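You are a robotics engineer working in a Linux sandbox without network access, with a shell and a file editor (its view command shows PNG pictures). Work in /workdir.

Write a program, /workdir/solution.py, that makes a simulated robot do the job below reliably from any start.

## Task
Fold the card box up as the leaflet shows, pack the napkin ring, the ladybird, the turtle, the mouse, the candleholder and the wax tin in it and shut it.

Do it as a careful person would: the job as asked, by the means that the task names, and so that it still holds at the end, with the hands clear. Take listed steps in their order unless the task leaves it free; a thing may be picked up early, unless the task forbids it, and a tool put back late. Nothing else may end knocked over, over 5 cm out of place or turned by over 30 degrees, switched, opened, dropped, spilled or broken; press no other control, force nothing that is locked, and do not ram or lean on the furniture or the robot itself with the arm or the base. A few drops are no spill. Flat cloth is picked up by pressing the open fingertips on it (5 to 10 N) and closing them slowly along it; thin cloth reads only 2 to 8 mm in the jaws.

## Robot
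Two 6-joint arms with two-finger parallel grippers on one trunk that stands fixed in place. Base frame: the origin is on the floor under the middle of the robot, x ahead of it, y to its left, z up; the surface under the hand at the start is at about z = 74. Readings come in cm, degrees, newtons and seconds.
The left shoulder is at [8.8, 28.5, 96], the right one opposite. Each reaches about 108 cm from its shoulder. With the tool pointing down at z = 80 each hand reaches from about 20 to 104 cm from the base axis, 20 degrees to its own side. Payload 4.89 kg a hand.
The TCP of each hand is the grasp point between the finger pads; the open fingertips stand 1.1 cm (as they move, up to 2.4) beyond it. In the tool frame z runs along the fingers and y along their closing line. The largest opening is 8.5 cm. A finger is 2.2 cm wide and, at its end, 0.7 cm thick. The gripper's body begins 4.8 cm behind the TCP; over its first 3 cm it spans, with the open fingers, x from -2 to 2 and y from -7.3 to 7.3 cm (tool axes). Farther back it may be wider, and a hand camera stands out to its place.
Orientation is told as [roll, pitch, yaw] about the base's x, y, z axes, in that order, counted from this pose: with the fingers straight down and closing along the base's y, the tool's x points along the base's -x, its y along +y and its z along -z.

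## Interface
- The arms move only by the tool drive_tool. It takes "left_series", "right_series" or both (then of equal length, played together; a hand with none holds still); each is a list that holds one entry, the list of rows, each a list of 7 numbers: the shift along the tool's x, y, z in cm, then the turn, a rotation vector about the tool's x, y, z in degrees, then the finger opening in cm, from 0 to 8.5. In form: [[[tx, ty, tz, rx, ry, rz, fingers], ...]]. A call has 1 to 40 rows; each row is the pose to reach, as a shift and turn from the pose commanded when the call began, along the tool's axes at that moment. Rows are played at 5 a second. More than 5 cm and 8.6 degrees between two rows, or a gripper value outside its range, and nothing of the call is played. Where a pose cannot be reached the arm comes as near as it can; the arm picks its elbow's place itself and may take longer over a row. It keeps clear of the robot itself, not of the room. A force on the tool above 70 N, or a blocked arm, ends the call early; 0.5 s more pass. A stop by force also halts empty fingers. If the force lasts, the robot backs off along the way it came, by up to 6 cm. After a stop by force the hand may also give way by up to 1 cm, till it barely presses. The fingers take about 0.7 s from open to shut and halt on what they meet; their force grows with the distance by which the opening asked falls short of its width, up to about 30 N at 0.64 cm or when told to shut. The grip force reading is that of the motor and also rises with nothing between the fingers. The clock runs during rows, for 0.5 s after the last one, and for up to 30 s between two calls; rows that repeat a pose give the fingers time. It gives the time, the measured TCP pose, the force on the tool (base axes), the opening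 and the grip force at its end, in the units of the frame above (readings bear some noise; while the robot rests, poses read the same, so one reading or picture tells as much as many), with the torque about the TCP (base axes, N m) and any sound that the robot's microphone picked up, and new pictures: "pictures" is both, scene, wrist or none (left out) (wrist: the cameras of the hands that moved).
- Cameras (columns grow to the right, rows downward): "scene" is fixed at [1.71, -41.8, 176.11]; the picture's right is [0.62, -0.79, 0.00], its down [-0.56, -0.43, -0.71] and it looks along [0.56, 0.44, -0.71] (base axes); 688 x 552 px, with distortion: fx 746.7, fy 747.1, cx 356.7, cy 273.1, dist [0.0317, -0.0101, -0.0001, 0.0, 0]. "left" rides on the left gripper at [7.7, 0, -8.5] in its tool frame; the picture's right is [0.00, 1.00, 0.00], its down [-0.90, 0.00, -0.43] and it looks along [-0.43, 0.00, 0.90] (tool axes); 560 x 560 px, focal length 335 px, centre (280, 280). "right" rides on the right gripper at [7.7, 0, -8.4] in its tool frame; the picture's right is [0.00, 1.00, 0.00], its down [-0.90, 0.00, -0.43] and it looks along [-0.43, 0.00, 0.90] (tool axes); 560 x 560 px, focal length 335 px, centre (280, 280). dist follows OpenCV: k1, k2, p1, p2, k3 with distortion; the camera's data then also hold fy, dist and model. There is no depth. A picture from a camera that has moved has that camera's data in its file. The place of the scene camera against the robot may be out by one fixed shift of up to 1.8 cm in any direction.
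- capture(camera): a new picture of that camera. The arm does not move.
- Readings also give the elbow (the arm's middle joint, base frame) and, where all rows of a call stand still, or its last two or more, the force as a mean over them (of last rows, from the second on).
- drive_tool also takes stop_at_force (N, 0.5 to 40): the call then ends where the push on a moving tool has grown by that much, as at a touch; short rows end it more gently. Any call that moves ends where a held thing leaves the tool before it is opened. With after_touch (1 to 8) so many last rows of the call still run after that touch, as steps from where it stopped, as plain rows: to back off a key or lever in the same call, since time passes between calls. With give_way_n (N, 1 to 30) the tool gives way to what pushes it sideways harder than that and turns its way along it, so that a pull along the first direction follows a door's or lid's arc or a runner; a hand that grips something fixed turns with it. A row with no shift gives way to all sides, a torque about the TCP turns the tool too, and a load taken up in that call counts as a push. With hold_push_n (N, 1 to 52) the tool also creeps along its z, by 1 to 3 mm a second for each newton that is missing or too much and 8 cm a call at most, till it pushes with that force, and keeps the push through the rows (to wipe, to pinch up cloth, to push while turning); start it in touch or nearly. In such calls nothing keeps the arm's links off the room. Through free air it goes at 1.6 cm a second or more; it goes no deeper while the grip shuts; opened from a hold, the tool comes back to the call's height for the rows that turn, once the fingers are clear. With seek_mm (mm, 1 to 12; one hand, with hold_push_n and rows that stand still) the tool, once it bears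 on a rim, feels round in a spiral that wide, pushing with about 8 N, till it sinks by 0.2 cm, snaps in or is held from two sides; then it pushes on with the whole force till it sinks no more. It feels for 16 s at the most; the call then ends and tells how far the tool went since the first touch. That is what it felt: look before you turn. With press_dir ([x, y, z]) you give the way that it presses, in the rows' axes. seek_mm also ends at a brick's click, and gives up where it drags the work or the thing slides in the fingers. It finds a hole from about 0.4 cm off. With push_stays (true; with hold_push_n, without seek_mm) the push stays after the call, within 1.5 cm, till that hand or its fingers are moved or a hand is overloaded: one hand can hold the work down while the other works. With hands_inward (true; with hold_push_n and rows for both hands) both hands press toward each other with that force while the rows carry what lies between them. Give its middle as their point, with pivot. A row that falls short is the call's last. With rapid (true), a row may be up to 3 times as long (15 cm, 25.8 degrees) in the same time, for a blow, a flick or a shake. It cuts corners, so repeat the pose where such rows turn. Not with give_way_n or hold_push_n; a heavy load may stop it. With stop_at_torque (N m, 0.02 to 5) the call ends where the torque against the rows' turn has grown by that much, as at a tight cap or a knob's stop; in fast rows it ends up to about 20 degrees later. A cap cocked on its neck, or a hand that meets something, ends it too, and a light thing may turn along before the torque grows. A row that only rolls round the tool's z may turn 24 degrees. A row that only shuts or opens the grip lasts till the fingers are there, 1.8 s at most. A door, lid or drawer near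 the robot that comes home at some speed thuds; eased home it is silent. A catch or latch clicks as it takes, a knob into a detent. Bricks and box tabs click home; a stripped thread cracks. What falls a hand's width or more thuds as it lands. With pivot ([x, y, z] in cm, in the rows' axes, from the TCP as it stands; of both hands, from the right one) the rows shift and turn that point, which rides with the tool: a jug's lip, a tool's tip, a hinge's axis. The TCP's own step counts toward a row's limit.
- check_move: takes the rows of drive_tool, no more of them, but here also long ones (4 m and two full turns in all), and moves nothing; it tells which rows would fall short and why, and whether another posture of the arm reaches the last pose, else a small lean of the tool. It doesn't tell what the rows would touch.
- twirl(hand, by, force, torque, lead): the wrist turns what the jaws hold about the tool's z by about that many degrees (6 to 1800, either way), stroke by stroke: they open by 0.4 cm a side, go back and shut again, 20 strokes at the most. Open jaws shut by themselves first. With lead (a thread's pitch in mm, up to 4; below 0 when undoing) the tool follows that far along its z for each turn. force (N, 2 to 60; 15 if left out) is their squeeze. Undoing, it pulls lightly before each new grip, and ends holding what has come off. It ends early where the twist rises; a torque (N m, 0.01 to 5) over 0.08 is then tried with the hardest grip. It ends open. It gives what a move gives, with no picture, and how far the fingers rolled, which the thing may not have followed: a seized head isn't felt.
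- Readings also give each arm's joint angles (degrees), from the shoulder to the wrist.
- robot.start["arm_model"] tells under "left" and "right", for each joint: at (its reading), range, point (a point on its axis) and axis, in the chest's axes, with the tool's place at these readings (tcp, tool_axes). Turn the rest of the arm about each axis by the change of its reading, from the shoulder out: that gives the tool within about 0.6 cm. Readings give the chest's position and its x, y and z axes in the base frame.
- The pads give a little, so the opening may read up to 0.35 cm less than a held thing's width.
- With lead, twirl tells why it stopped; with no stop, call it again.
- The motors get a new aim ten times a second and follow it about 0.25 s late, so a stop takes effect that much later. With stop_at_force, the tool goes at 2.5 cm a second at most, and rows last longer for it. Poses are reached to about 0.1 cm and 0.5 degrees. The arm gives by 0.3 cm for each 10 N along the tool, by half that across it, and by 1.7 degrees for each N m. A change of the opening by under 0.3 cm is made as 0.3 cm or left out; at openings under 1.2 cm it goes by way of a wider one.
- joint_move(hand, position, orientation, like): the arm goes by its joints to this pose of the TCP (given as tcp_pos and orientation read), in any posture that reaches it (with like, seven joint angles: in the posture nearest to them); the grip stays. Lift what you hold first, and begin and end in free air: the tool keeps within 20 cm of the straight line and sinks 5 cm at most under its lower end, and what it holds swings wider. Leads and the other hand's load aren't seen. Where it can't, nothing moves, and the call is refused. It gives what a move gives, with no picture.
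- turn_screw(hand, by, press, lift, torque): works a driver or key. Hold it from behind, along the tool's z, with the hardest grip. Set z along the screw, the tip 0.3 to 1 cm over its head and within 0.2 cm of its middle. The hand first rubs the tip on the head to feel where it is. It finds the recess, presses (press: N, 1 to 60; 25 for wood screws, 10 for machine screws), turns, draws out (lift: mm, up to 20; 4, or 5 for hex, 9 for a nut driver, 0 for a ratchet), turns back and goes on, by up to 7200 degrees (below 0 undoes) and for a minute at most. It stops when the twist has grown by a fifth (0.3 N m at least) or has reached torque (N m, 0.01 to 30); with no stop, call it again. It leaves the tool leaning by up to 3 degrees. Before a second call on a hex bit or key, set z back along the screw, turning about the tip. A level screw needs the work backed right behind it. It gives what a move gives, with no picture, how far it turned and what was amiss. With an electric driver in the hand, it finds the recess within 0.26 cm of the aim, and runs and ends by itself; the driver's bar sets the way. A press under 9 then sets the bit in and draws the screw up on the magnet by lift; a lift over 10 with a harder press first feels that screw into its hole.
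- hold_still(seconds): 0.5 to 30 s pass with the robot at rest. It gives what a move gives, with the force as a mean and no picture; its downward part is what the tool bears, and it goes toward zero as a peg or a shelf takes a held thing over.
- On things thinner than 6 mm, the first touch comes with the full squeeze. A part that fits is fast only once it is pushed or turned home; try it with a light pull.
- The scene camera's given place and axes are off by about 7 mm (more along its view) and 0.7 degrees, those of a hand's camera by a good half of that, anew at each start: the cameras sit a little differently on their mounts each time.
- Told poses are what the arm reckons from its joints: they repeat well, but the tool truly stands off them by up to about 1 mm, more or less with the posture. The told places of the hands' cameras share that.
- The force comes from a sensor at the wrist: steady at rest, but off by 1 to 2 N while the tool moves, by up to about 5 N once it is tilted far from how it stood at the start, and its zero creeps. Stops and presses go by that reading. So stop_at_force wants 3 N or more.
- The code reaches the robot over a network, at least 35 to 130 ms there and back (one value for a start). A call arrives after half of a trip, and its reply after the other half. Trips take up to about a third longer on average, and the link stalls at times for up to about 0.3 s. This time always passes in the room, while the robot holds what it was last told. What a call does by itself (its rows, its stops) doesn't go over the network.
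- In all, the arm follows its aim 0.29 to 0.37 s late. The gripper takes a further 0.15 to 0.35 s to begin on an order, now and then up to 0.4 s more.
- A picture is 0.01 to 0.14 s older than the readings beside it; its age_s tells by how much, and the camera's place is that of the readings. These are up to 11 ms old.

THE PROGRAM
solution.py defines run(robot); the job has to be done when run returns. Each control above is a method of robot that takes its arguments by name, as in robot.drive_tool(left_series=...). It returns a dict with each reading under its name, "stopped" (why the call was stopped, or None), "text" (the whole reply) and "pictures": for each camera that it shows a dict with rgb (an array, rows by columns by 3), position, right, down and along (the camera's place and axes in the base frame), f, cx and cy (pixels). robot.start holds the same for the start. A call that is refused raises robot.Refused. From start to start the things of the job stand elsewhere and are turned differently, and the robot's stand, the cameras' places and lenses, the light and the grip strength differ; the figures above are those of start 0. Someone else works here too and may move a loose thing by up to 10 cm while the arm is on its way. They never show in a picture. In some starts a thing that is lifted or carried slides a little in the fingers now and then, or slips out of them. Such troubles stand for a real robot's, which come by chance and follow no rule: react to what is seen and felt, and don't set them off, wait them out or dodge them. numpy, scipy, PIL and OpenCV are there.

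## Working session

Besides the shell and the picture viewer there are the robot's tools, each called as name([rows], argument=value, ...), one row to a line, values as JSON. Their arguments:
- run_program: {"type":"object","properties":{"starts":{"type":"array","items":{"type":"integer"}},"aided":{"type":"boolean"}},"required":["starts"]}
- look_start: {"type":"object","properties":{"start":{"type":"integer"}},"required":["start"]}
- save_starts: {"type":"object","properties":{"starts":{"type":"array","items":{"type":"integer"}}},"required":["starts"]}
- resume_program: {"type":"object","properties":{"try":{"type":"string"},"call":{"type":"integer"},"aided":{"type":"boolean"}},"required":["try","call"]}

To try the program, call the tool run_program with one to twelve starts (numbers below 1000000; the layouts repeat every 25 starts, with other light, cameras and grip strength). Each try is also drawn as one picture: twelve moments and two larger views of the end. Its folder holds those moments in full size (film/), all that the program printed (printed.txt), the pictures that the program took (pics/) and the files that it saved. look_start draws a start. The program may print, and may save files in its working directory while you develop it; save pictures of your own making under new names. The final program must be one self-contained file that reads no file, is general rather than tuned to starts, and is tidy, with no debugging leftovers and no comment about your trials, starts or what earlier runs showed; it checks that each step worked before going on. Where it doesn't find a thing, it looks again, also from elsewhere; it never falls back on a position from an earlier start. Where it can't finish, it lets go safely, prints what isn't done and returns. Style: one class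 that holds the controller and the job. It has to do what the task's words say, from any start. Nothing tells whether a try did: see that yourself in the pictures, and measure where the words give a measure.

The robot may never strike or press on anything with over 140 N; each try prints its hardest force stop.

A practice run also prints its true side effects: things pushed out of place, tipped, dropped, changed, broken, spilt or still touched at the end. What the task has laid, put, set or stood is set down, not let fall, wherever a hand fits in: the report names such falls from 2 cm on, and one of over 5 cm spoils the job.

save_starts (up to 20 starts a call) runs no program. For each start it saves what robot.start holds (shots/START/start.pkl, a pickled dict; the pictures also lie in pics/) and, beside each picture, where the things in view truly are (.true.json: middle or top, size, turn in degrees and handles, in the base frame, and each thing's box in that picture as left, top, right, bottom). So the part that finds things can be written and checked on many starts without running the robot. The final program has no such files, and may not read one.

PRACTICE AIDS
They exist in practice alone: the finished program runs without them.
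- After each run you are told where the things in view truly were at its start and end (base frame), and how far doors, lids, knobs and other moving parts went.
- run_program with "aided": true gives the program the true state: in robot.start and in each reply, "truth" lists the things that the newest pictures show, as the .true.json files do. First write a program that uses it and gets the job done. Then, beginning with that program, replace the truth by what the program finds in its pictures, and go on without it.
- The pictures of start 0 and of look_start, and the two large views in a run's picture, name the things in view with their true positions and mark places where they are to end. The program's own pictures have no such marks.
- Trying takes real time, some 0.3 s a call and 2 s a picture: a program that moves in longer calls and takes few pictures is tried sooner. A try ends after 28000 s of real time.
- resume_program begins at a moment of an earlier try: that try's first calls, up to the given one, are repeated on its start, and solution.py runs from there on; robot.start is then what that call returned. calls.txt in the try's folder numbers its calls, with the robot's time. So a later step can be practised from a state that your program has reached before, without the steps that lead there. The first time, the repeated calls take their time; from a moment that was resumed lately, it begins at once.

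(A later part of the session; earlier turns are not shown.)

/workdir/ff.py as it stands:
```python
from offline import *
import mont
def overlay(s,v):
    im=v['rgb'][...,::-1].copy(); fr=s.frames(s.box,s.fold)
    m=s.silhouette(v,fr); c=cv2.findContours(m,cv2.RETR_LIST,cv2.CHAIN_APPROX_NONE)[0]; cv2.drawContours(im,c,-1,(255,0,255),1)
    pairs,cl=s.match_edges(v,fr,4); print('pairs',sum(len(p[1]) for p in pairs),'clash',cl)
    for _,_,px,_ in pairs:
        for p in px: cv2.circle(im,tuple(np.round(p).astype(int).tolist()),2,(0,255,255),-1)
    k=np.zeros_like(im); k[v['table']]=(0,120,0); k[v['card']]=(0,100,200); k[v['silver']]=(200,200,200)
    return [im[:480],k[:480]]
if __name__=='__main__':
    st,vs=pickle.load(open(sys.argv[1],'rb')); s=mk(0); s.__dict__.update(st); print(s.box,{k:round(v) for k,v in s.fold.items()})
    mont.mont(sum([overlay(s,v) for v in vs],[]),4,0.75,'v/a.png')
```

```bash
cd /workdir && cat src/d_plan.py src/f_pack.py
```

```text
    # ------------------------------------------------------------------ bringing the box within reach

    def thing_points(self, names):
        """Points that fill the footprints of things."""
        disc = np.array([radius * unit(angle) for radius in (0.5, 0.3, 0.1) for angle in range(0, 360, 20)])
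        return np.vstack([np.zeros((0, 2))] + [to_world(self.things[name], disc * THINGS[name]["size"])
                                               for name in names])

    def box_points(self):
        """Points along the edges of all panels."""
        return np.vstack([np.linspace(a, b, int(np.linalg.norm(b - a) * 2) + 2)
                          for face in self.faces(self.frames(self.box, self.fold))
                          for a, b in zip(face, np.roll(face, -1, 0))])

    @staticmethod
    def zone_gaps(rectangles, boxes, points):
        """The least distance of each point from the rectangles, with the box at any of the places."""
        local = np.array([to_local(box, points) for box in boxes])
        return np.min([gap(local - [0, (first + last) / 2], half, (last - first) / 2)
                       for half, first, last in rectangles], axis=(0, 1))

    def in_way(self, rectangles, boxes, margin=0.2):
        return {name for name in self.things.keys() - self.packed
                if self.zone_gaps(rectangles, boxes, self.thing_points([name])).min() < margin}

    def leeway(self, stage, box):
        """By how much a place of the box meets the tightest need of a stage."""
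        needs = STAGES[stage]
        brink = self.inside_table(to_world(box, needs["brink"]))
        return min((6 - abs(box[2])) / 3,
                   self.inside_table(to_world(box, needs["rests"])).min(),
                   max(-brink - 0.9, brink - 3.0),
                   *(REACH + 0.7 - self.posture(hand, self.at(*key, box=box))[0] for hand, *key in needs["keys"]),
                   self.zone_gaps(needs["clear"], [box], self.clutter).min(initial=9))

    def choose_station(self, stage):
        """A place near the table's front edge that suits a stage and has the fewest things in the way."""
        def cost(box):
            return (100 * max(0, 0.9 - self.leeway(stage, box)) + 0.1 * abs(box[1] - 10) - 0.5 * box[0]
                    + 10 * len(self.in_way(STAGES[stage]["clear"], [box], 1.0)))

        edge = self.outline[0, 0]
        station = min((np.array([edge + inset, y, 0]) for inset in (10.6, 10.0, 9.5, 9.0) for y in range(-4, 29)),
                      key=cost)
        if self.leeway(stage, station) < 0:
            raise RuntimeError("there is no room to work on the box")
        return station

    def plan_route(self, stage, goal):
        """Places for the box, close together, on a way to the goal that sweeps past other things."""
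        def sweep(*marks):
            return np.vstack([np.linspace(a, b, int(np.linalg.norm((b - a) * [1, 1, 0.55]) / 1.2) + 2)
                              for a, b in zip(marks, marks[1:])])

        def cost(route):
            bumps = np.clip(0.5 - self.zone_gaps(body, route, clutter), 0, None).sum()
            overhang = max(0, 8 - self.inside_table(route[:, :2]).min())
            return 100 * (bumps + overhang) + 25 * len(self.in_way(body, route)) + len(route)

        body = STAGES[stage]["body"]
        clutter = self.clutter[np.linalg.norm(self.clutter - (self.box + goal)[:2] / 2, axis=1) < 42]
        detours = [np.array([x, y, yaw]) for x in np.linspace(self.box[0], goal[0], 4)
                   for y in np.arange(min(self.box[1], goal[1]), max(self.box[1], goal[1]) + 9, 3)
                   for yaw in np.linspace(self.box[2], goal[2], 3)]
        return min([sweep(self.box, goal)] + [sweep(self.box, via, goal) for via in detours], key=cost)

    def drag(self, route):
        """Slides the blank along a route under the fingertips of both hands; it lags behind a little.

        The fingers stand far apart, and the one that goes farther presses harder, so that the blank turns.
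        """
        def track(spot):
            return np.array([np.r_[to_world(box, spot), self.table + CARD] for box in route])

        def lean_for(hand, tips):
            lean = 10 * unit(bearing(tips[-1] - tips[0]))
            return max((self.leaned(hand, posed(tip, lean=lean), 1.5)[4:6] for tip in tips), key=np.linalg.norm)

        walled = max(self.fold["near side"], self.fold["far side"]) > 30
        choices = {"left": (31.5, 27, 23, 19, 16, 11), "right": (0,) if walled else (-16.5, -11, -6)}
        tracks, contacts = {}, {}
        for hand, choice in choices.items():
            tracks[hand] = next((tips for tips in (track((u, v)) for v in choice for u in (0, 5, -5))
                                 if self.inside_table(tips[:, :2]).min() > 4
                                 and np.linalg.norm(lean_for(hand, tips)) < 35), None)
            if tracks[hand] is None:
                raise RuntimeError("the blank has no spot to press on")
            contacts[hand] = self.approach(hand, posed(tracks[hand][0], lean=lean_for(hand, tracks[hand])), 14)
        ways = {hand: np.linalg.norm(tips[-1] - tips[0]) for hand, tips in tracks.items()}
        pushes = {hand: 6 + 10 * (way / max(ways.values())) ** 2 for hand, way in ways.items()}
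        for hand, contact in contacts.items():
            self.press(hand, contact, 16)
        for mark in (0, *range(1, len(route), 2), -1, -1):
            goals = {}
            for hand, tips in tracks.items():
                pose = shifted(contacts[hand], tips[mark] - tips[0])
                pose[2] = self.reply[hand + "_tcp_pos"][2]
                goals[hand] = [shifted(pose, -self.give(hand, np.r_[self.force(hand)[:2], pushes[hand]]))]
            self.play(goals, step=0.6)
        self.box = route[-1].copy()
        self.play({hand: self.ascent(hand, 3) for hand in tracks}, step=1)

    def tow(self, route):
        """Slides the box along a route by its finished front wall."""
        def astride(box, jaw, z=3.0):
            return self.leaned("right", opened(self.at(0, -8.35, z, box=box), jaw))

        self.park("left")
        self.travel("right", astride(self.box, 3.2, 6.5))
        if self.go("right", astride(self.box, 3.2), step=0.5, guard=6) or not 0.6 < self.grip("right", 0) < 1.6:
            raise RuntimeError("the front wall is not in the fingers")
        self.go("right", *[astride(box, 0) for box in route], step=0.6)
        self.box = route[-1].copy()
        self.grip("right", 3)
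        self.go("right", astride(self.box, 3, 8))

    def take_station(self, stage):
        """Gets the box to where a stage can be worked, with nothing in the way."""
        needs = STAGES[stage]
        for _ in range(12):
            self.survey()
            if self.leeway(stage, self.box) > 0 and not self.in_way(needs["clear"], [self.box]):
                self.stage = stage
                return
            goal = self.choose_station(stage)
            route = self.plan_route(stage, goal)
            zones = [(needs["body"], route), (needs["clear"], [goal])]
            blocking = set().union(*(self.in_way(*zone) for zone in zones))
            for name in sorted(blocking, key=lambda name: self.things[name][1]):
                self.set_aside(name, zones + [(STAGES["lid"]["clear"], [np.r_[goal[0], 10, 0]])])
            if blocking:
                continue
            if self.fold["inner"] > 80:
                self.tow(route)
            else:
                self.drag(route[:10])
        raise RuntimeError("the box does not get to a place where it can be worked on")
    # ------------------------------------------------------------------ handling the things

    def floor_under(self, place):
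        """The height over the table of what a thing stands on."""
        return CARD if gap(to_local(self.box, place[:2]), 9.2, 8.7) < 0 else 0.0

    def obstacles(self, name):
        """Plane points of the low things other than this one, and of the box's standing panels."""
        walls = self.box_points()
        low = np.vstack([self.clutter, self.thing_points(self.things.keys() - {name})])
        return low, walls[walls[:, 2] > self.table + 3, :2]

    @staticmethod
    def finger_room(place, jaw, low, walls):
        """The room left round the fingers when they stand at place (x, y, yaw) with this opening."""
        return min(gap(to_local(place, low), 1.1, jaw / 2 + 1.2).min(initial=9),
                   gap(to_local(place, walls), 1.5, jaw / 2 + 2.2).min(initial=9))

    def arm_fits(self, hand, pose, panels):
        """Whether a pose is reached with hand, camera and wrist off the table, the panels and the leaflets."""
        parts = np.array([(0, 7.3, -5), (0, -7.3, -5), (9.5, 2.5, -8.4), (9.5, -2.5, -8.4), (-4, 0, -10)])
        parts = pose[:3] + parts @ attitude(pose).T
        heights = parts[:, 2] - self.table
        feet = parts[:, :2] - np.outer(heights, [0.45, 0])  # the leaflets lean away from the robot
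        return (self.reaches(hand, pose, 0.4) and heights.min() > 5.5
                and cdist(self.tall, feet).min(initial=9) > 1.5 and cdist(panels, parts).min() > 1.2
                and cdist(panels, self.wrist(hand, pose)[0]).min() > 8)

    def plan_grasp(self, name, square):
        """The best hand and pose to take a thing, and its width in the jaws; None if there is none.

        A square grasp, as packing needs, is across the thing's width with the right hand upright.
        """
        thing, place = THINGS[name], self.things[name]
        period = {"oval": 180, "hexagon": 60}.get(thing["shape"], 15)
        low, walls = self.obstacles(name)
        panels = self.box_points()
        squeeze = 0.6 if self.floor_under(place) else 0  # things in the box may be nudged a little
        options = []
        for hand in ["right"] if square or squeeze else HANDS:
            for yaw in place[2] + np.arange(-360, 361, 15):
                skew = wrap(yaw - place[2], period)
                span = np.hypot(*(unit(skew)[::-1] * thing["size"]))
                room = self.finger_room(np.r_[place[:2], yaw], span + 0.7, low, walls)
                if room < -squeeze or (square and abs(skew) > 1):
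                    continue
                way = unit(yaw) * np.sign(unit(yaw) @ (self.shoulder(hand)[:2] - place[:2]))
                jaw = min(span + 0.7 + 2 * np.clip(room - 0.3, 0, 0.8), OPEN)
                for lean in [0] if square else range(0, 55, 3):
                    sine = np.sin(np.radians(lean))
                    tip = np.r_[place[:2] - way * sine, self.table + self.floor_under(place) + 0.45 + 0.8 * sine]
                    pose = opened(posed(tip, yaw, way * lean, span), jaw)
                    if self.arm_fits(hand, pose, panels):
                        cost = abs(skew) / 15 + lean / 10 + 4 * max(0, 1.2 - room) + (hand == "left")
                        cost += (abs(yaw - self.aim[hand][3]) + 1.5 * abs(self.posture(hand, pose)[1])) / 400
                        options.append((cost, hand, pose, span))
                        break
        return min(options, key=lambda option: option[0])[1:] if options else None

    def pick(self, name, square):
        """Looks at a thing from just over it and takes it. Gives the hand, or None if it can't be taken so."""
        period = {"oval": 180, "hexagon": 60}.get(THINGS[name]["shape"], 1)
        settled = False
        for _ in range(5):
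            grasp = self.plan_grasp(name, square)
            if grasp is None:
                return None
            if settled:
                break
            hand, pose, _ = grasp
            other = HANDS[hand == "left"]
            if np.linalg.norm(self.aim[other][:2] - pose[:2]) < 40:
                self.park(other)
            view = self.view_from(hand, shifted(pose, -11 * attitude(pose)[:, 2]), 11)
            before = self.things[name]
            score, place = self.find(name, view, before, 3.0, self.floor_under(before))
            if score < (0.35 if self.floor_under(before) else 0.5):
                raise RuntimeError(f"the {name} is not where it was")
            self.things[name] = place
            settled = np.linalg.norm(place[:2] - before[:2]) < 1 and abs(wrap(place[2] - before[2], period)) < 13
        hand, pose, span = grasp
        self.travel(hand, shifted(pose, -6 * attitude(pose)[:, 2]), 7)
        if self.go(hand, pose, step=0.5, guard=6):
            raise RuntimeError(f"the fingers met something on the way to the {name}")
        width = self.grip(hand, 0)
        if width < 1.2 or (abs(width - span) > (1.0 if square else 2.2) and name not in self.dropped):
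            raise RuntimeError(f"the {name} is not properly in the fingers")
        self.carried = hand, name, self.aim[hand].copy()
        return hand

    def carry(self, goal):
        """Carries the held thing low over the table, higher over what is in its way, and sets it down."""
        hand, name, taken = self.carried
        start = self.aim[hand]
        path = np.linspace(start, goal, int(np.linalg.norm(goal[:2] - start[:2]) + abs(goal[3] - start[3]) / 7) + 2)
        bow = np.sin(np.linspace(0, np.pi, len(path))) * min(1, np.linalg.norm(goal[:2] - start[:2]) / 20)
        path[:, 0] += bow * np.clip(self.outline[0, 0] + 12 - path[:, 0], 0, None)  # away from the table's edge
        hurdles = np.vstack([self.box_points() - UP * self.table] + [
            np.c_[points, np.full(len(points), height)]
            for points, height in ((self.clutter, 4), (self.thing_points(self.things.keys() - {name}), 2.2))])
        tips = np.array([fingertip(pose)[:2] for pose in path])
        near = cdist(tips, hurdles[:, :2]) < 5.5
        heights = np.where(near, hurdles[:, 2], 0).max(1) + 1.8  # the thing may slide down in the fingers
        path[:, 2] = taken[2] + (heights - 1.5 * cdist(tips, tips)).max(1)
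        self.go(hand, *[self.leaned(hand, pose) for pose in path], step=1.5)
        if self.reply[hand + "_width"] < 1:
            raise RuntimeError(f"the {name} has slipped out")
        if (self.go(hand, shifted(goal, 1.8 * UP), step=0.5, guard=5)
                or (self.go(hand, shifted(goal, -0.6 * UP), step=0.12, guard=3.5)
                    and self.aim[hand][2] > goal[2] + 1.7)):
            raise RuntimeError(f"the {name} met something on its way down")
        self.release()

    def release(self):
        hand, self.carried = self.carried[0], None
        self.grip(hand, self.reply[hand + "_width"] + 0.75)
        self.go(hand, self.leaned(hand, shifted(self.aim[hand], -7 * attitude(self.aim[hand])[:, 2])), step=2)

    def moved_grasp(self, hand, name, place):
        """The pose that has the held thing at place (x, y, yaw)."""
        pose, was = self.aim[hand], self.things[name]
        turn = place[2] - was[2]
        rise = self.floor_under(place) - self.floor_under(was)
        return np.r_[to_world(place, to_local(was, pose[:2])), pose[2] + rise, pose[3] + turn,
                     to_world((0, 0, turn), pose[4:6]), pose[6]]

    def set_aside(self, name, zones):
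        """Moves a thing to a free spot outside the zones where the right hand can take it squarely."""
        spots = self.grid(0, 1.0, (self.outline[0, 0], -50), (95, 10))[..., :2].reshape(-1, 2)
        low, _ = self.obstacles(name)
        margin = np.min([cdist(spots, low).min(1, initial=9) - 5.5,
                         self.inside_table(spots) - 4.5,
                         87 - np.linalg.norm(spots - self.shoulder("right")[:2], axis=1),
                         *[self.zone_gaps(*zone, spots) - 3.8 for zone in zones]], axis=0)
        spot = spots[np.argmax(np.minimum(margin, 0) - 0.02 * np.linalg.norm(spots - self.things[name][:2], axis=1))]
        hand = self.pick(name, square=False)
        if hand is None:
            raise RuntimeError(f"the {name} can't be taken")
        places = [np.r_[spot, self.things[name][2] + turn] for turn in sorted(range(-90, 91, 15), key=abs)]
        place = next((p for p in places if self.reaches(hand, self.moved_grasp(hand, name, p))), places[0])
        self.carry(self.leaned(hand, self.moved_grasp(hand, name, place)))
        self.things[name] = place

    def choose_slot(self, name):
        """The thing's own place in the box, or the nearest one that the packed things leave free."""
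        length, width = THINGS[name]["size"]
        u, v, yaw = THINGS[name]["slot"]
        others = to_local(self.box, self.thing_points([
            other for other, place in self.things.items() if other != name and self.floor_under(place)]))

        def cost(slot):
            half = np.array([length, width] if slot[2] == 0 else [width, length]) / 2
            fingers = np.array([1.5, width / 2 + 2.6] if slot[2] == 0 else [width / 2 + 2.6, 1.5])
            offset = np.abs(np.subtract(slot[:2], (0, 0.2)))
            local = to_local(slot, others)
            room = min(*([8.1, 7.3] - offset - half), *([9.0, 8.0] - offset - fingers),
                       gap(local, (length - width) / 2, 0).min(initial=9) - width / 2 - 0.2,
                       gap(local, 1.1, width / 2 + 1.3).min(initial=9))
            return 20 * max(0, 0.2 - room) + np.hypot(slot[0] - u, slot[1] - v) + (slot[2] != yaw)

        return min((np.array([u + du, v + dv, turn]) for du in np.arange(-12, 12, 0.3)
                    for dv in np.arange(-9, 9, 0.3) for turn in (0, 90) if max(abs(u + du), abs(v + dv)) < 6.5),
                   key=cost)

    def review_contents(self, names):
        """Looks into the box and notes which of these things lie in it."""
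        view = self.inspect("right", 4, 0, 0, height=19)
        for name in names:
            score, place = self.find(name, view, self.box, 8.0, CARD)
            self.packed = [other for other in self.packed if other != name]
            if score > 0.35:
                self.things[name] = place
                self.packed.append(name)

    def pack(self, name):
        """Sets a thing down in its slot. One that has fallen into the box is taken up again for that."""
        self.park("left")
        if name not in self.things or self.floor_under(self.things[name]):
            self.review_contents([*self.packed, name])
        if name not in self.things:
            raise RuntimeError(f"the {name} is not seen")
        if name in self.packed and self.attempt > 3:
            return
        hand = self.pick(name, square=True)
        if hand is None and self.floor_under(self.things[name]):
            hand = self.pick(name, square=False)
        elif hand is None:
            self.set_aside(name, [(STAGES["lid"]["clear"], [self.box])])
            hand = self.pick(name, square=True)
        if hand:
            slot = self.choose_slot(name)
            yaw = self.box[2] + slot[2]
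            turn = wrap(yaw - self.aim[hand][3], 180)
            places = [np.r_[to_world(self.box, slot[:2]), self.things[name][2] + turn + extra]
                      for extra in (0, -180, 180)]
            place = min(places, key=lambda p: max(165, abs(self.posture(hand, self.moved_grasp(hand, name, p))[1])))
            self.carry(self.leaned(hand, self.moved_grasp(hand, name, place)))
            self.things[name] = place
        self.review_contents([*self.packed, name])
        if name not in self.packed:
            raise RuntimeError(f"the {name} is not in the box")

    def pack_missing(self):
        """Makes sure that all things lie in the box, and packs again what does not."""
        self.review_contents(THINGS)
        for name in THINGS:
            if name not in self.packed:
                self.survey()
                self.pack(name)
```

View /workdir/runs/069_start86017/film.png

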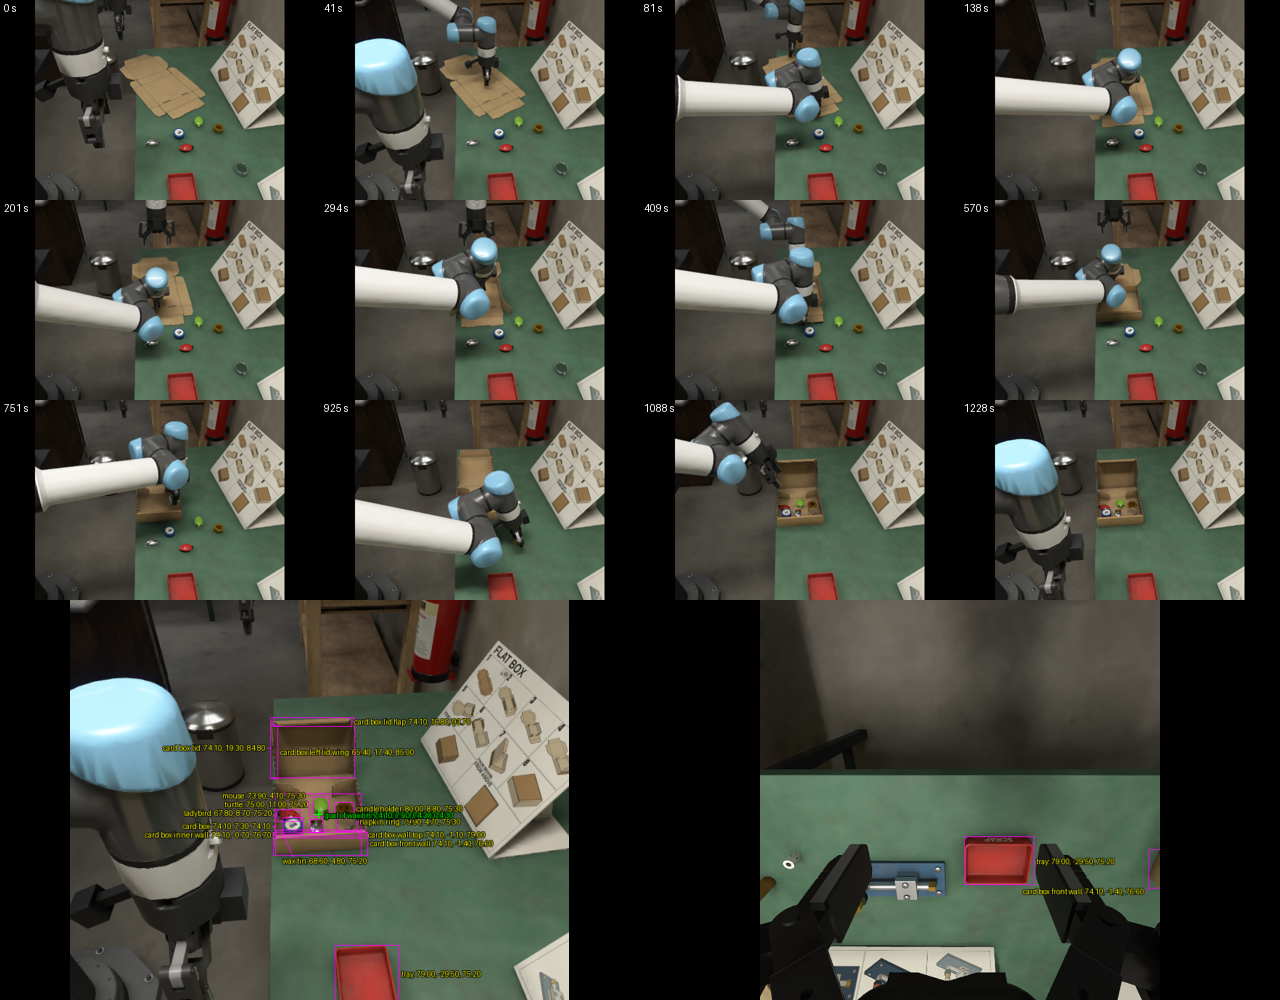

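View /workdir/runs/069_start31012/film.png

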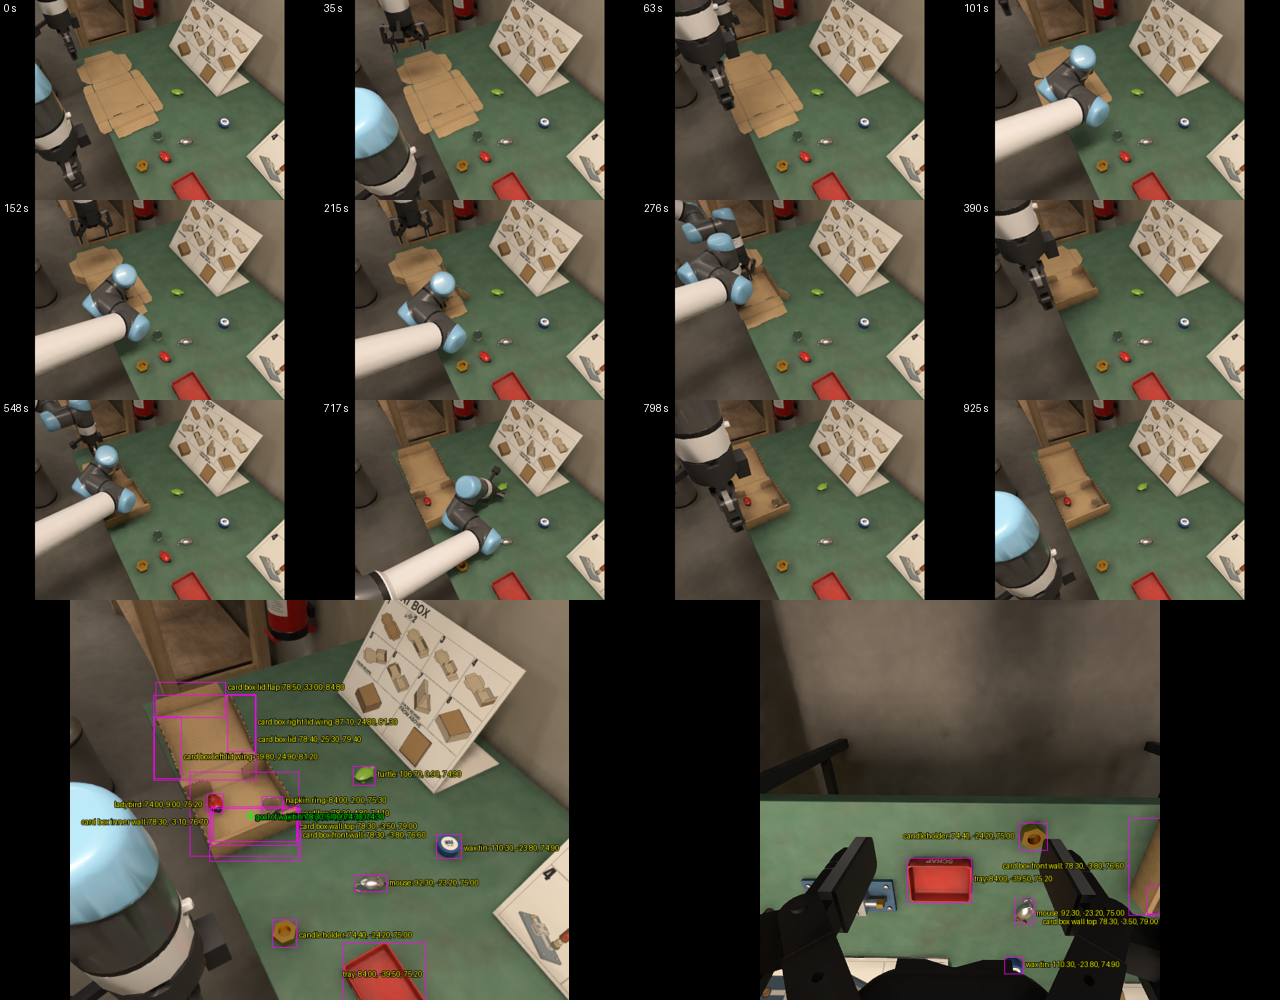

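```bash
cd /workdir && ls runs/069_start86017/pics | grep png | tr '\n' ' '; echo; wc -l runs/069_start86017/calls.txt; head -5 runs/069_start86017/calls.txt; grep -n -i "stop\|heard" runs/069_start86017/calls.txt | head -30; cat mk; cat src/dev.py; cat mont.py; cat lib.py
```

```text
000_left.png 000_right.png 000_scene.png 004_left.png 005_right.png 008_left.png 009_right.png 014_right.png 018_right.png 023_left.png 027_left.png 034_left.png 039_left.png 040_right.png 042_left.png 043_right.png 068_left.png 069_right.png 071_left.png 072_right.png 095_left.png 096_right.png 098_left.png 099_right.png 107_left.png 128_left.png 135_left.png 153_left.png 160_left.png 171_left.png 182_left.png 183_right.png 185_left.png 186_right.png 193_left.png 196_left.png 204_right.png 215_right.png 223_right.png 237_right.png 274_right.png 279_left.png 280_right.png 282_left.png 283_right.png 295_left.png 296_right.png 298_left.png 299_right.png 306_left.png 324_left.png 331_left.png 349_left.png 355_left.png 372_left.png 379_left.png 390_left.png 395_right.png 406_right.png 419_right.png 423_right.png 436_right.png 440_right.png 452_right.png 463_right.png 467_right.png 479_right.png 483_right.png 495_right.png 506_right.png 510_right.png 522_right.png 525_right.png 531_left.png 555_left.png 559_right.png 571_left.png 572_right.png 574_left.png 575_right.png 586_left.png 587_right.png 589_left.png 590_right.png 601_left.png 602_right.png 604_left.png 605_right.png 616_left.png 617_right.png 619_left.png 620_right.png 632_left.png 633_right.png 635_left.png 636_right.png 647_left.png 648_right.png 650_left.png 651_right.png 662_left.png 663_right.png 665_left.png 666_right.png 678_left.png 679_right.png 681_left.png 682_right.png 
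633 runs/069_start86017/calls.txt
1 1.2 s drive_tool
2 2.3 s drive_tool
3 4.6 s drive_tool
4 4.7 s capture
5 4.8 s capture
#!/bin/bash
# ./mk            final program
# ./mk dev VERBOSE STOP [rundir call]
cd /workdir; cat src/[a-g]_*.py > solution.py
if [ "$1" = dev ]; then
  R=None; [ -n "$4" ] && R="('$4', $5)"
  printf "\nVERBOSE = ${2:-0}\nSTOP = \"${3}\"\nRESUME = $R\nTRIES = ${TRIES:-6}\n" >> solution.py; cat src/dev.py >> solution.py
fi
[ -n "$EXP" ] && cat $EXP >> solution.py
python3 -m py_compile solution.py && wc -l solution.py


# ---- development wrapper
import pickle, builtins, traceback, time as _t
np.set_printoptions(suppress=True, linewidth=220, precision=2)
_L = open('log.txt', 'w')
def print(*a):
    _L.write(' '.join(str(x) for x in a) + '\n'); _L.flush()
class Proxy:
    def __init__(s, r): s.r = r; s.n = 0; s.start = r.start; s.Refused = r.Refused; s.T = {}; s.truth = []; s.maxf = 0; s.note(r.start)
    def note(s, r):
        if r.get('truth'): s.truth = r['truth']
        for t in r.get('truth', []): s.T[t['name']] = t
    def __getattr__(s, k):
        def f(**kw):
            s.n += 1; r = getattr(s.r, k)(**kw); s.note(r)
            if k != 'capture':
                if r['stopped'] and 'stop_at_force' not in kw: print('   STOP', s.n, r['stopped'])
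                x = [l for l in r['text'].split('\n') if l and 'joints allow' not in l and 'stops so far' not in l and not l.startswith(('time', 'left_', 'right_', 'chest', 'truth', 'stopped'))]
                if x and not (r['stopped'] and 'stop_at_force' in kw): print('   TEXT', s.n, ' | '.join(x)[:260])
                F = max(np.linalg.norm(r[h + '_force']) for h in HANDS)
                if F > 48: print('   FORCE', s.n, r['left_force'], r['right_force'])
            return r
        return f
def short(n): return ''.join(w[0] for w in n.split()).upper() if ' ' in n else n
KEYS = ['cast', 'aim', 'zero', 'mount', 'carried', 'table', 'outline', 'clutter', 'tall', 'box', 'fold', 'stage', 'things', 'packed', 'arms', 'dropped']
class Dev(BoxPacker):
    shown = {}
    def tr(s):
        p = s.robot; b = p.T.get('card box')
        if not b: return ''
        a = ' '.join('%s=%.0f' % (short(t['name'][9:]), t['now']) for t in sorted(p.truth, key=lambda t: t['name']) if 'now' in t and abs(t['now'] - s.shown.get(t['name'], 0)) > 0.6)
        s.shown.update({t['name']: t['now'] for t in p.truth if 'now' in t and abs(t['now'] - s.shown.get(t['name'], 0)) > 0.6})
        return 'err %s | %s%s' % (np.r_[to_local(np.r_[b['centre'][:2], b['yaw']], s.box[:2]), s.box[2] - b['yaw']], a, ' TILT %s' % b['tilt'] if b['tilt'] else '')
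    def head(s): return '#%d t%.0f' % (s.robot.n, s.reply['time'])
    def sorted_view(s, hand, pic):
        v = BoxPacker.sorted_view(s, hand, pic); v['rgb'] = pic['rgb']; return v
    def fit_box(s, views, *a, **k):
        try: BoxPacker.fit_box(s, views, *a, **k)
        except RuntimeError:
            print('  ', s.head(), 'FIT FAILED', s.box, s.tr())
            pickle.dump(({k: getattr(s, k) for k in KEYS}, views), open('failfit%d.pkl' % s.robot.n, 'wb')); raise
        if VERBOSE or k.get('table_spread'): print('  ', s.head(), 'fit', s.box, ' '.join('%s=%.0f' % (short(n), s.fold[n]) for n in k.get('unsure', ())), 'z%.2f' % s.table if k.get('table_spread') else '', s.tr())
    def find(s, name, view, near=None, *a):
        sc, p = BoxPacker.find(s, name, view, near, *a); t = s.robot.T.get(name)
        if near is not None and (VERBOSE > 1 or sc < 0.6 or (VERBOSE and (name not in s.packed or name in s.dropped))): print('  ', s.head(), 'find', name, '%.2f' % sc, p, ('err %s %.0f z%.1f tilt %s' % (p[:2] - t['centre'][:2], wrap(p[2] - t['yaw'], 180), t['centre'][2], t['tilt'])) if t else '')
        return sc, p
    def survey(s):
        BoxPacker.survey(s); print('  ', s.head(), 'survey', s.box, 'edge %.1f' % s.outline[:, 0].min(), *['%s(%.0f,%.0f)' % (n[0], *p[:2]) for n, p in s.things.items()])
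        pickle.dump({k: getattr(s, k) for k in KEYS}, open('survey%d.pkl' % s.robot.n, 'wb'))
    def drag(s, route):
        print('  ', s.head(), 'drag', route[0], route[len(route) // 2], route[-1], len(route)); BoxPacker.drag(s, route)
    def tow(s, route):
        print('  ', s.head(), 'tow (drag)', route[0], route[-1], len(route)); BoxPacker.tow(s, route)
    def pick(s, name, square):
        h = BoxPacker.pick(s, name, square)
        if h and (VERBOSE or not square): print('  ', s.head(), 'picked', name, h, 'sq' if square else 'any', s.aim[h], 'w', s.reply[h + '_width'])
        return h
    def travel(s, hand, goal, *a):
        BoxPacker.travel(s, hand, goal, *a); m = s.measured(hand, goal[3])
        if np.linalg.norm(m[:3] - goal[:3]) > 0.3: print('  ', s.head(), 'DESYNC short', hand, m - goal)
    def release(s):
        h = s.carried[0]
        if VERBOSE: print('  ', s.head(), 'release', np.r_[to_local(s.box, fingertip(s.aim[h])[:2]), s.aim[h][2] - s.carried[2][2]], s.aim[h][3:6], 'w', s.reply[h + '_width'], 'F', s.reply[h + '_force'])
        BoxPacker.release(s)
    def drive(s, hands, rows, **o):
        r = BoxPacker.drive(s, hands, rows, **o)
        if (VERBOSE > 2 and (VERBOSE > 3 or min(fingertip(s.aim[h])[2] for h in hands) < s.table + 5.9)) or (r and 'short' in r): print('     ', s.head(), r or '', *['%s%s F%s g%.2f' % (h[0], np.r_[to_local(s.box, fingertip(s.measured(h, 0))[:2]), fingertip(s.measured(h, 0))[2] - s.table], np.round(spin(-UP * s.box[2]) @ s.force(h), 1), s.reply[h + '_width']) for h in hands], s.tr().split('|')[-1])
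        return r
    def insist(s, what, stage, action):
        if s.skip and what != s.skip: return True
        s.skip = None
        if STOP and what.startswith(STOP): s.skip = 'never'; return True
        print(s.head(), what); pickle.dump((what, {k: getattr(s, k) for k in KEYS}), open('state%d.pkl' % s.robot.n, 'wb'))
        return BoxPacker.insist(s, what, stage, action)
def run(robot):
    p = Proxy(robot); t0 = _t.time()
    if RESUME:
        what, st = pickle.load(open('/workdir/runs/%s/state%d.pkl' % RESUME, 'rb')); p.start = dict(robot.start, arm_model=st['arms']); p.n = RESUME[1]
        if 'left_tcp_pos' not in p.start or 'chest position' not in p.start: p.start = dict(robot.hold_still(seconds=0.5), arm_model=st['arms']); p.n += 1
    s = Dev(p); s.skip = None
    if RESUME: s.__dict__.update(st); s.skip = what
    if RESUME and st.get('fail'): s.let_go(); s.stage = None
    try: s.work()
    except Exception: print(traceback.format_exc())
    print(s.head(), 'real %.0f' % (_t.time() - t0), s.tr())
import sys,cv2,numpy as np
def mont(files,cols,scale,out,labels=None):
    ims=[cv2.imread(f) if isinstance(f,str) else f for f in files]
    ims=[cv2.resize(i,None,fx=scale,fy=scale,interpolation=cv2.INTER_AREA if scale<1 else cv2.INTER_CUBIC) for i in ims]
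    h=max(i.shape[0] for i in ims);w=max(i.shape[1] for i in ims)
    rows=(len(ims)+cols-1)//cols
    M=np.zeros((rows*h,cols*w,3),np.uint8)
    for k,i in enumerate(ims):
        r,c=divmod(k,cols);M[r*h:r*h+i.shape[0],c*w:c*w+i.shape[1]]=i
        cv2.putText(M,str(labels[k] if labels else k),(c*w+5,r*h+18),0,0.6,(0,255,255),2)
    cv2.imwrite(out,M)
if __name__=='__main__':
    mont(sys.argv[4:],int(sys.argv[2]),float(sys.argv[3]),sys.argv[1],[f.split('/')[-1][:-4] for f in sys.argv[4:]])
from ff import *
def state(run,call):
    st=pickle.load(open('runs/%s/%s.pkl'%(run,call),'rb')); st=st[1] if isinstance(st,tuple) and isinstance(st[0],str) else st
    s=mk(0); s.__dict__.update(st); return s
def view(s,run,name):
    p=geo.load('runs/%s/pics/%s.png'%(run,name)); v=s.sorted_view(name.split('_')[1],p); v['rgb']=p['rgb']; return v
```

```bash
cd /workdir && P=runs/069_start86017/pics; python3 mont.py v/m.png 4 0.7 $P/135_left.png $P/153_left.png $P/160_left.png $P/171_left.png $P/193_left.png $P/196_left.png $P/274_right.png $P/379_left.png $P/390_left.png $P/531_left.png $P/555_left.png $P/559_right.png; sed -n 155,200p runs/069_start86017/calls.txt | tr '\n' ';'
```

```text
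155 306.9 s drive_tool;156 309.8 s drive_tool;157 312.0 s drive_tool;158 316.5 s drive_tool;159 317.4 s drive_tool;160 317.5 s capture;161 319.8 s drive_tool;162 320.7 s drive_tool;163 320.7 s capture;164 324.0 s drive_tool;165 327.7 s drive_tool;166 330.6 s drive_tool;167 332.7 s drive_tool;168 335.8 s drive_tool;169 336.7 s drive_tool;170 336.8 s capture;171 339.9 s drive_tool;172 347.8 s drive_tool;173 350.1 s drive_tool;174 353.1 s drive_tool;175 361.0 s drive_tool;176 363.4 s drive_tool;177 366.1 s drive_tool;178 367.0 s drive_tool;179 367.1 s capture;180 369.4 s drive_tool;181 370.7 s drive_tool;182 373.6 s drive_tool;183 376.5 s drive_tool;184 378.6 s drive_tool;185 380.9 s drive_tool;186 382.8 s drive_tool;187 382.9 s capture;188 385.9 s drive_tool;189 388.5 s drive_tool;190 389.6 s drive_tool;191 390.5 s drive_tool;192 392.5 s drive_tool;193 394.4 s drive_tool;194 396.3 s drive_tool;195 398.3 s drive_tool;196 400.2 s drive_tool;197 402.3 s drive_tool;198 405.3 s drive_tool;199 406.2 s drive_tool;200 406.2 s capture;
```

View /workdir/v/m.png

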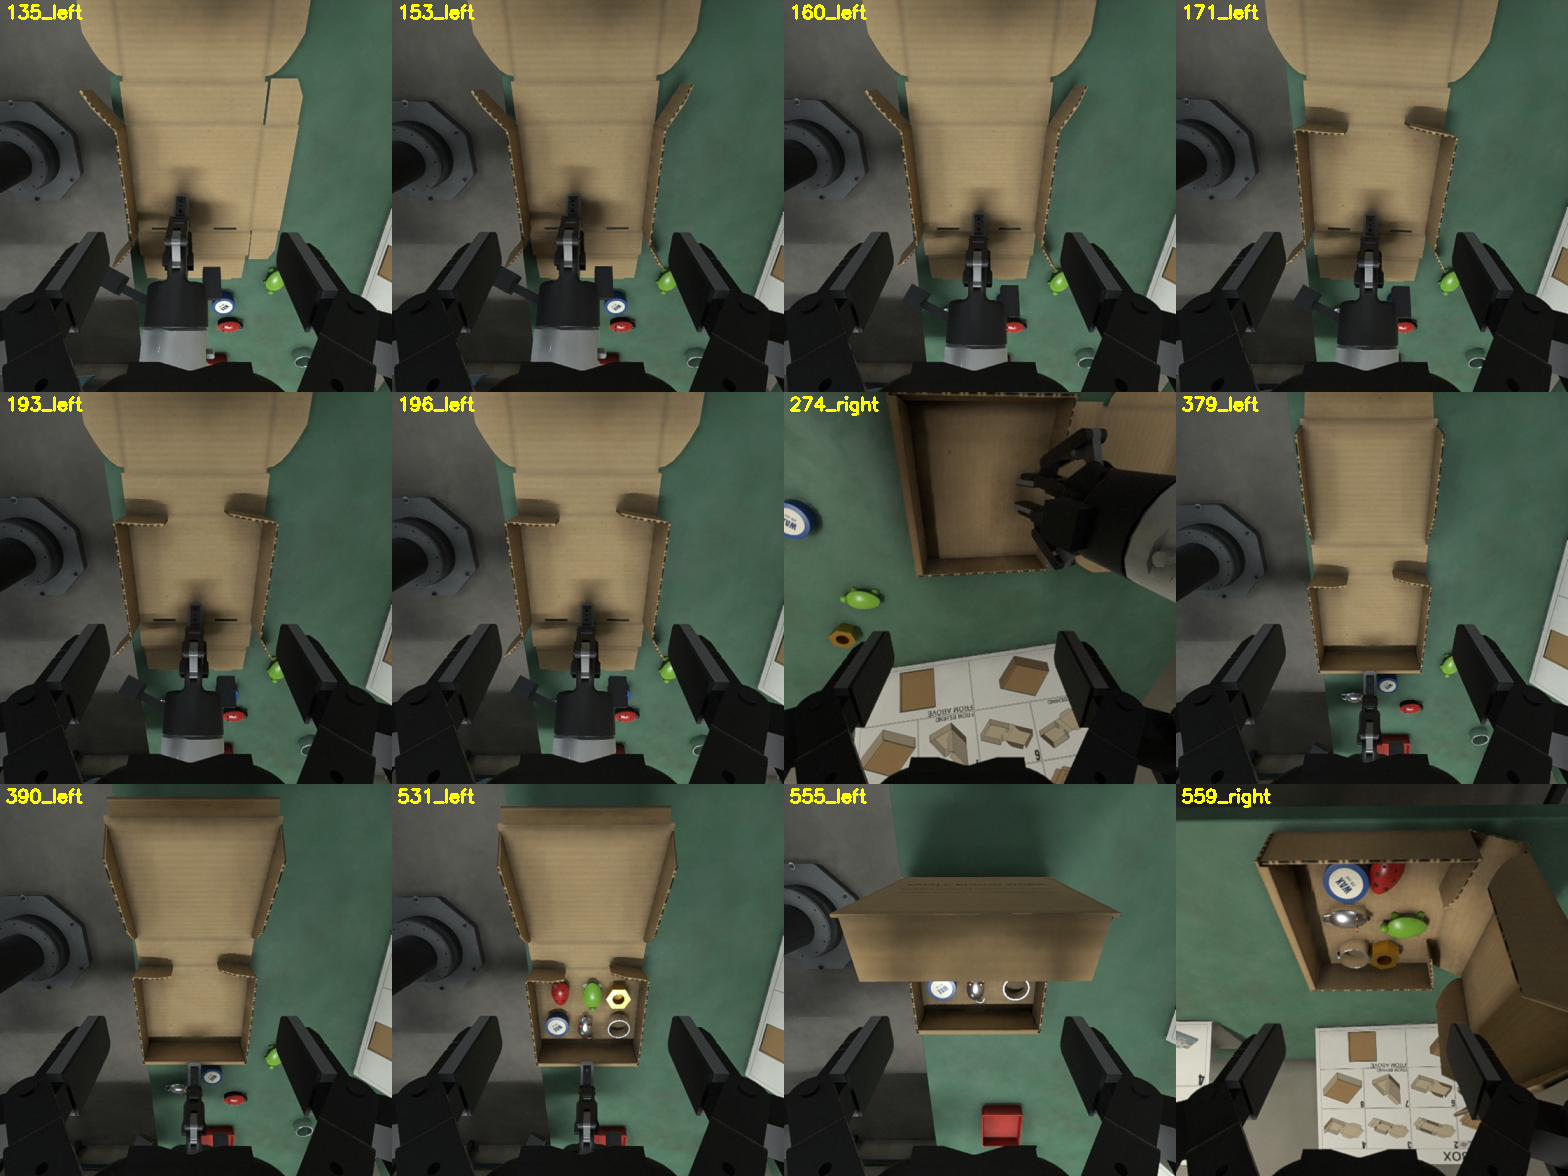

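```bash
cd /workdir && grep -n capture runs/069_start86017/calls.txt | sed -n 72,84p; sed -n 500,535p runs/069_start86017/calls.txt | tr '\n' ';'; ls runs/069_start86017/film; cat ff.py; cat S; cat L; ls runs | grep -E "start(17|42|67|92|117)$"
```

```text
500:500 1069.2 s capture
504:504 1078.7 s capture
515:515 1093.5 s capture
516:516 1093.6 s capture
518:518 1095.5 s capture
519:519 1095.5 s capture
530:530 1109.6 s capture
531:531 1109.7 s capture
533:533 1111.5 s capture
534:534 1111.6 s capture
545:545 1126.2 s capture
546:546 1126.3 s capture
548:548 1128.1 s capture
500 1069.2 s capture;501 1073.7 s drive_tool;502 1077.7 s drive_tool;503 1078.6 s drive_tool;504 1078.7 s capture;505 1080.5 s hold_still;506 1081.7 s drive_tool;507 1083.2 s drive_tool;508 1084.3 s drive_tool;509 1085.5 s drive_tool;510 1087.0 s drive_tool;511 1088.1 s drive_tool;512 1089.2 s drive_tool;513 1090.4 s drive_tool;514 1093.5 s drive_tool;515 1093.5 s capture;516 1093.6 s capture;517 1095.4 s drive_tool;518 1095.5 s capture;519 1095.5 s capture;520 1098.0 s hold_still;521 1099.1 s drive_tool;522 1100.6 s drive_tool;523 1101.8 s drive_tool;524 1102.9 s drive_tool;525 1104.4 s drive_tool;526 1105.6 s drive_tool;527 1106.7 s drive_tool;528 1107.8 s drive_tool;529 1109.6 s drive_tool;530 1109.6 s capture;531 1109.7 s capture;532 1111.5 s drive_tool;533 1111.5 s capture;534 1111.6 s capture;535 1114.2 s hold_still;00_0s.png
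01_41s.png
02_81s.png
03_138s.png
04_201s.png
05_294s.png
06_409s.png
07_570s.png
08_751s.png
09_925s.png
10_1088s.png
11_1228s.png
from offline import *
import mont
def overlay(s,v):
    im=v['rgb'][...,::-1].copy(); fr=s.frames(s.box,s.fold)
    m=s.silhouette(v,fr); c=cv2.findContours(m,cv2.RETR_LIST,cv2.CHAIN_APPROX_NONE)[0]; cv2.drawContours(im,c,-1,(255,0,255),1)
    pairs,cl=s.match_edges(v,fr,4); print('pairs',sum(len(p[1]) for p in pairs),'clash',cl)
    for _,_,px,_ in pairs:
        for p in px: cv2.circle(im,tuple(np.round(p).astype(int).tolist()),2,(0,255,255),-1)
    k=np.zeros_like(im); k[v['table']]=(0,120,0); k[v['card']]=(0,100,200); k[v['silver']]=(200,200,200)
    return [im[:480],k[:480]]
if __name__=='__main__':
    st,vs=pickle.load(open(sys.argv[1],'rb')); s=mk(0); s.__dict__.update(st); print(s.box,{k:round(v) for k,v in s.fold.items()})
    mont.mont(sum([overlay(s,v) for v in vs],[]),4,0.75,'v/a.png')
#!/bin/bash
# summary of the last N runs
for d in $(ls -dt /workdir/runs/* | head -${1:-1} | sort); do echo "== $(basename $d)"; grep -E "Trying|drag|any \[|heard|FAILED|FORCE|Error|File|short|Not done|packed and|real|Taking|STOP.*(force|block)" $d/log.txt | grep -v "^      #.*stopped in row" | cut -c1-${2:-170}; done
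#!/bin/bash
d=$(ls -d /workdir/runs/* | tail -1); echo $d; cat $d/log.txt | cut -c1-${1:-230}
050_start42
060_start92
067_start117
```

```bash
cd /workdir && cp solution.py final_069.py && cp -r src src_069 && TRIES=2 ./mk dev 1 ""
```

```text
1491 solution.py
```

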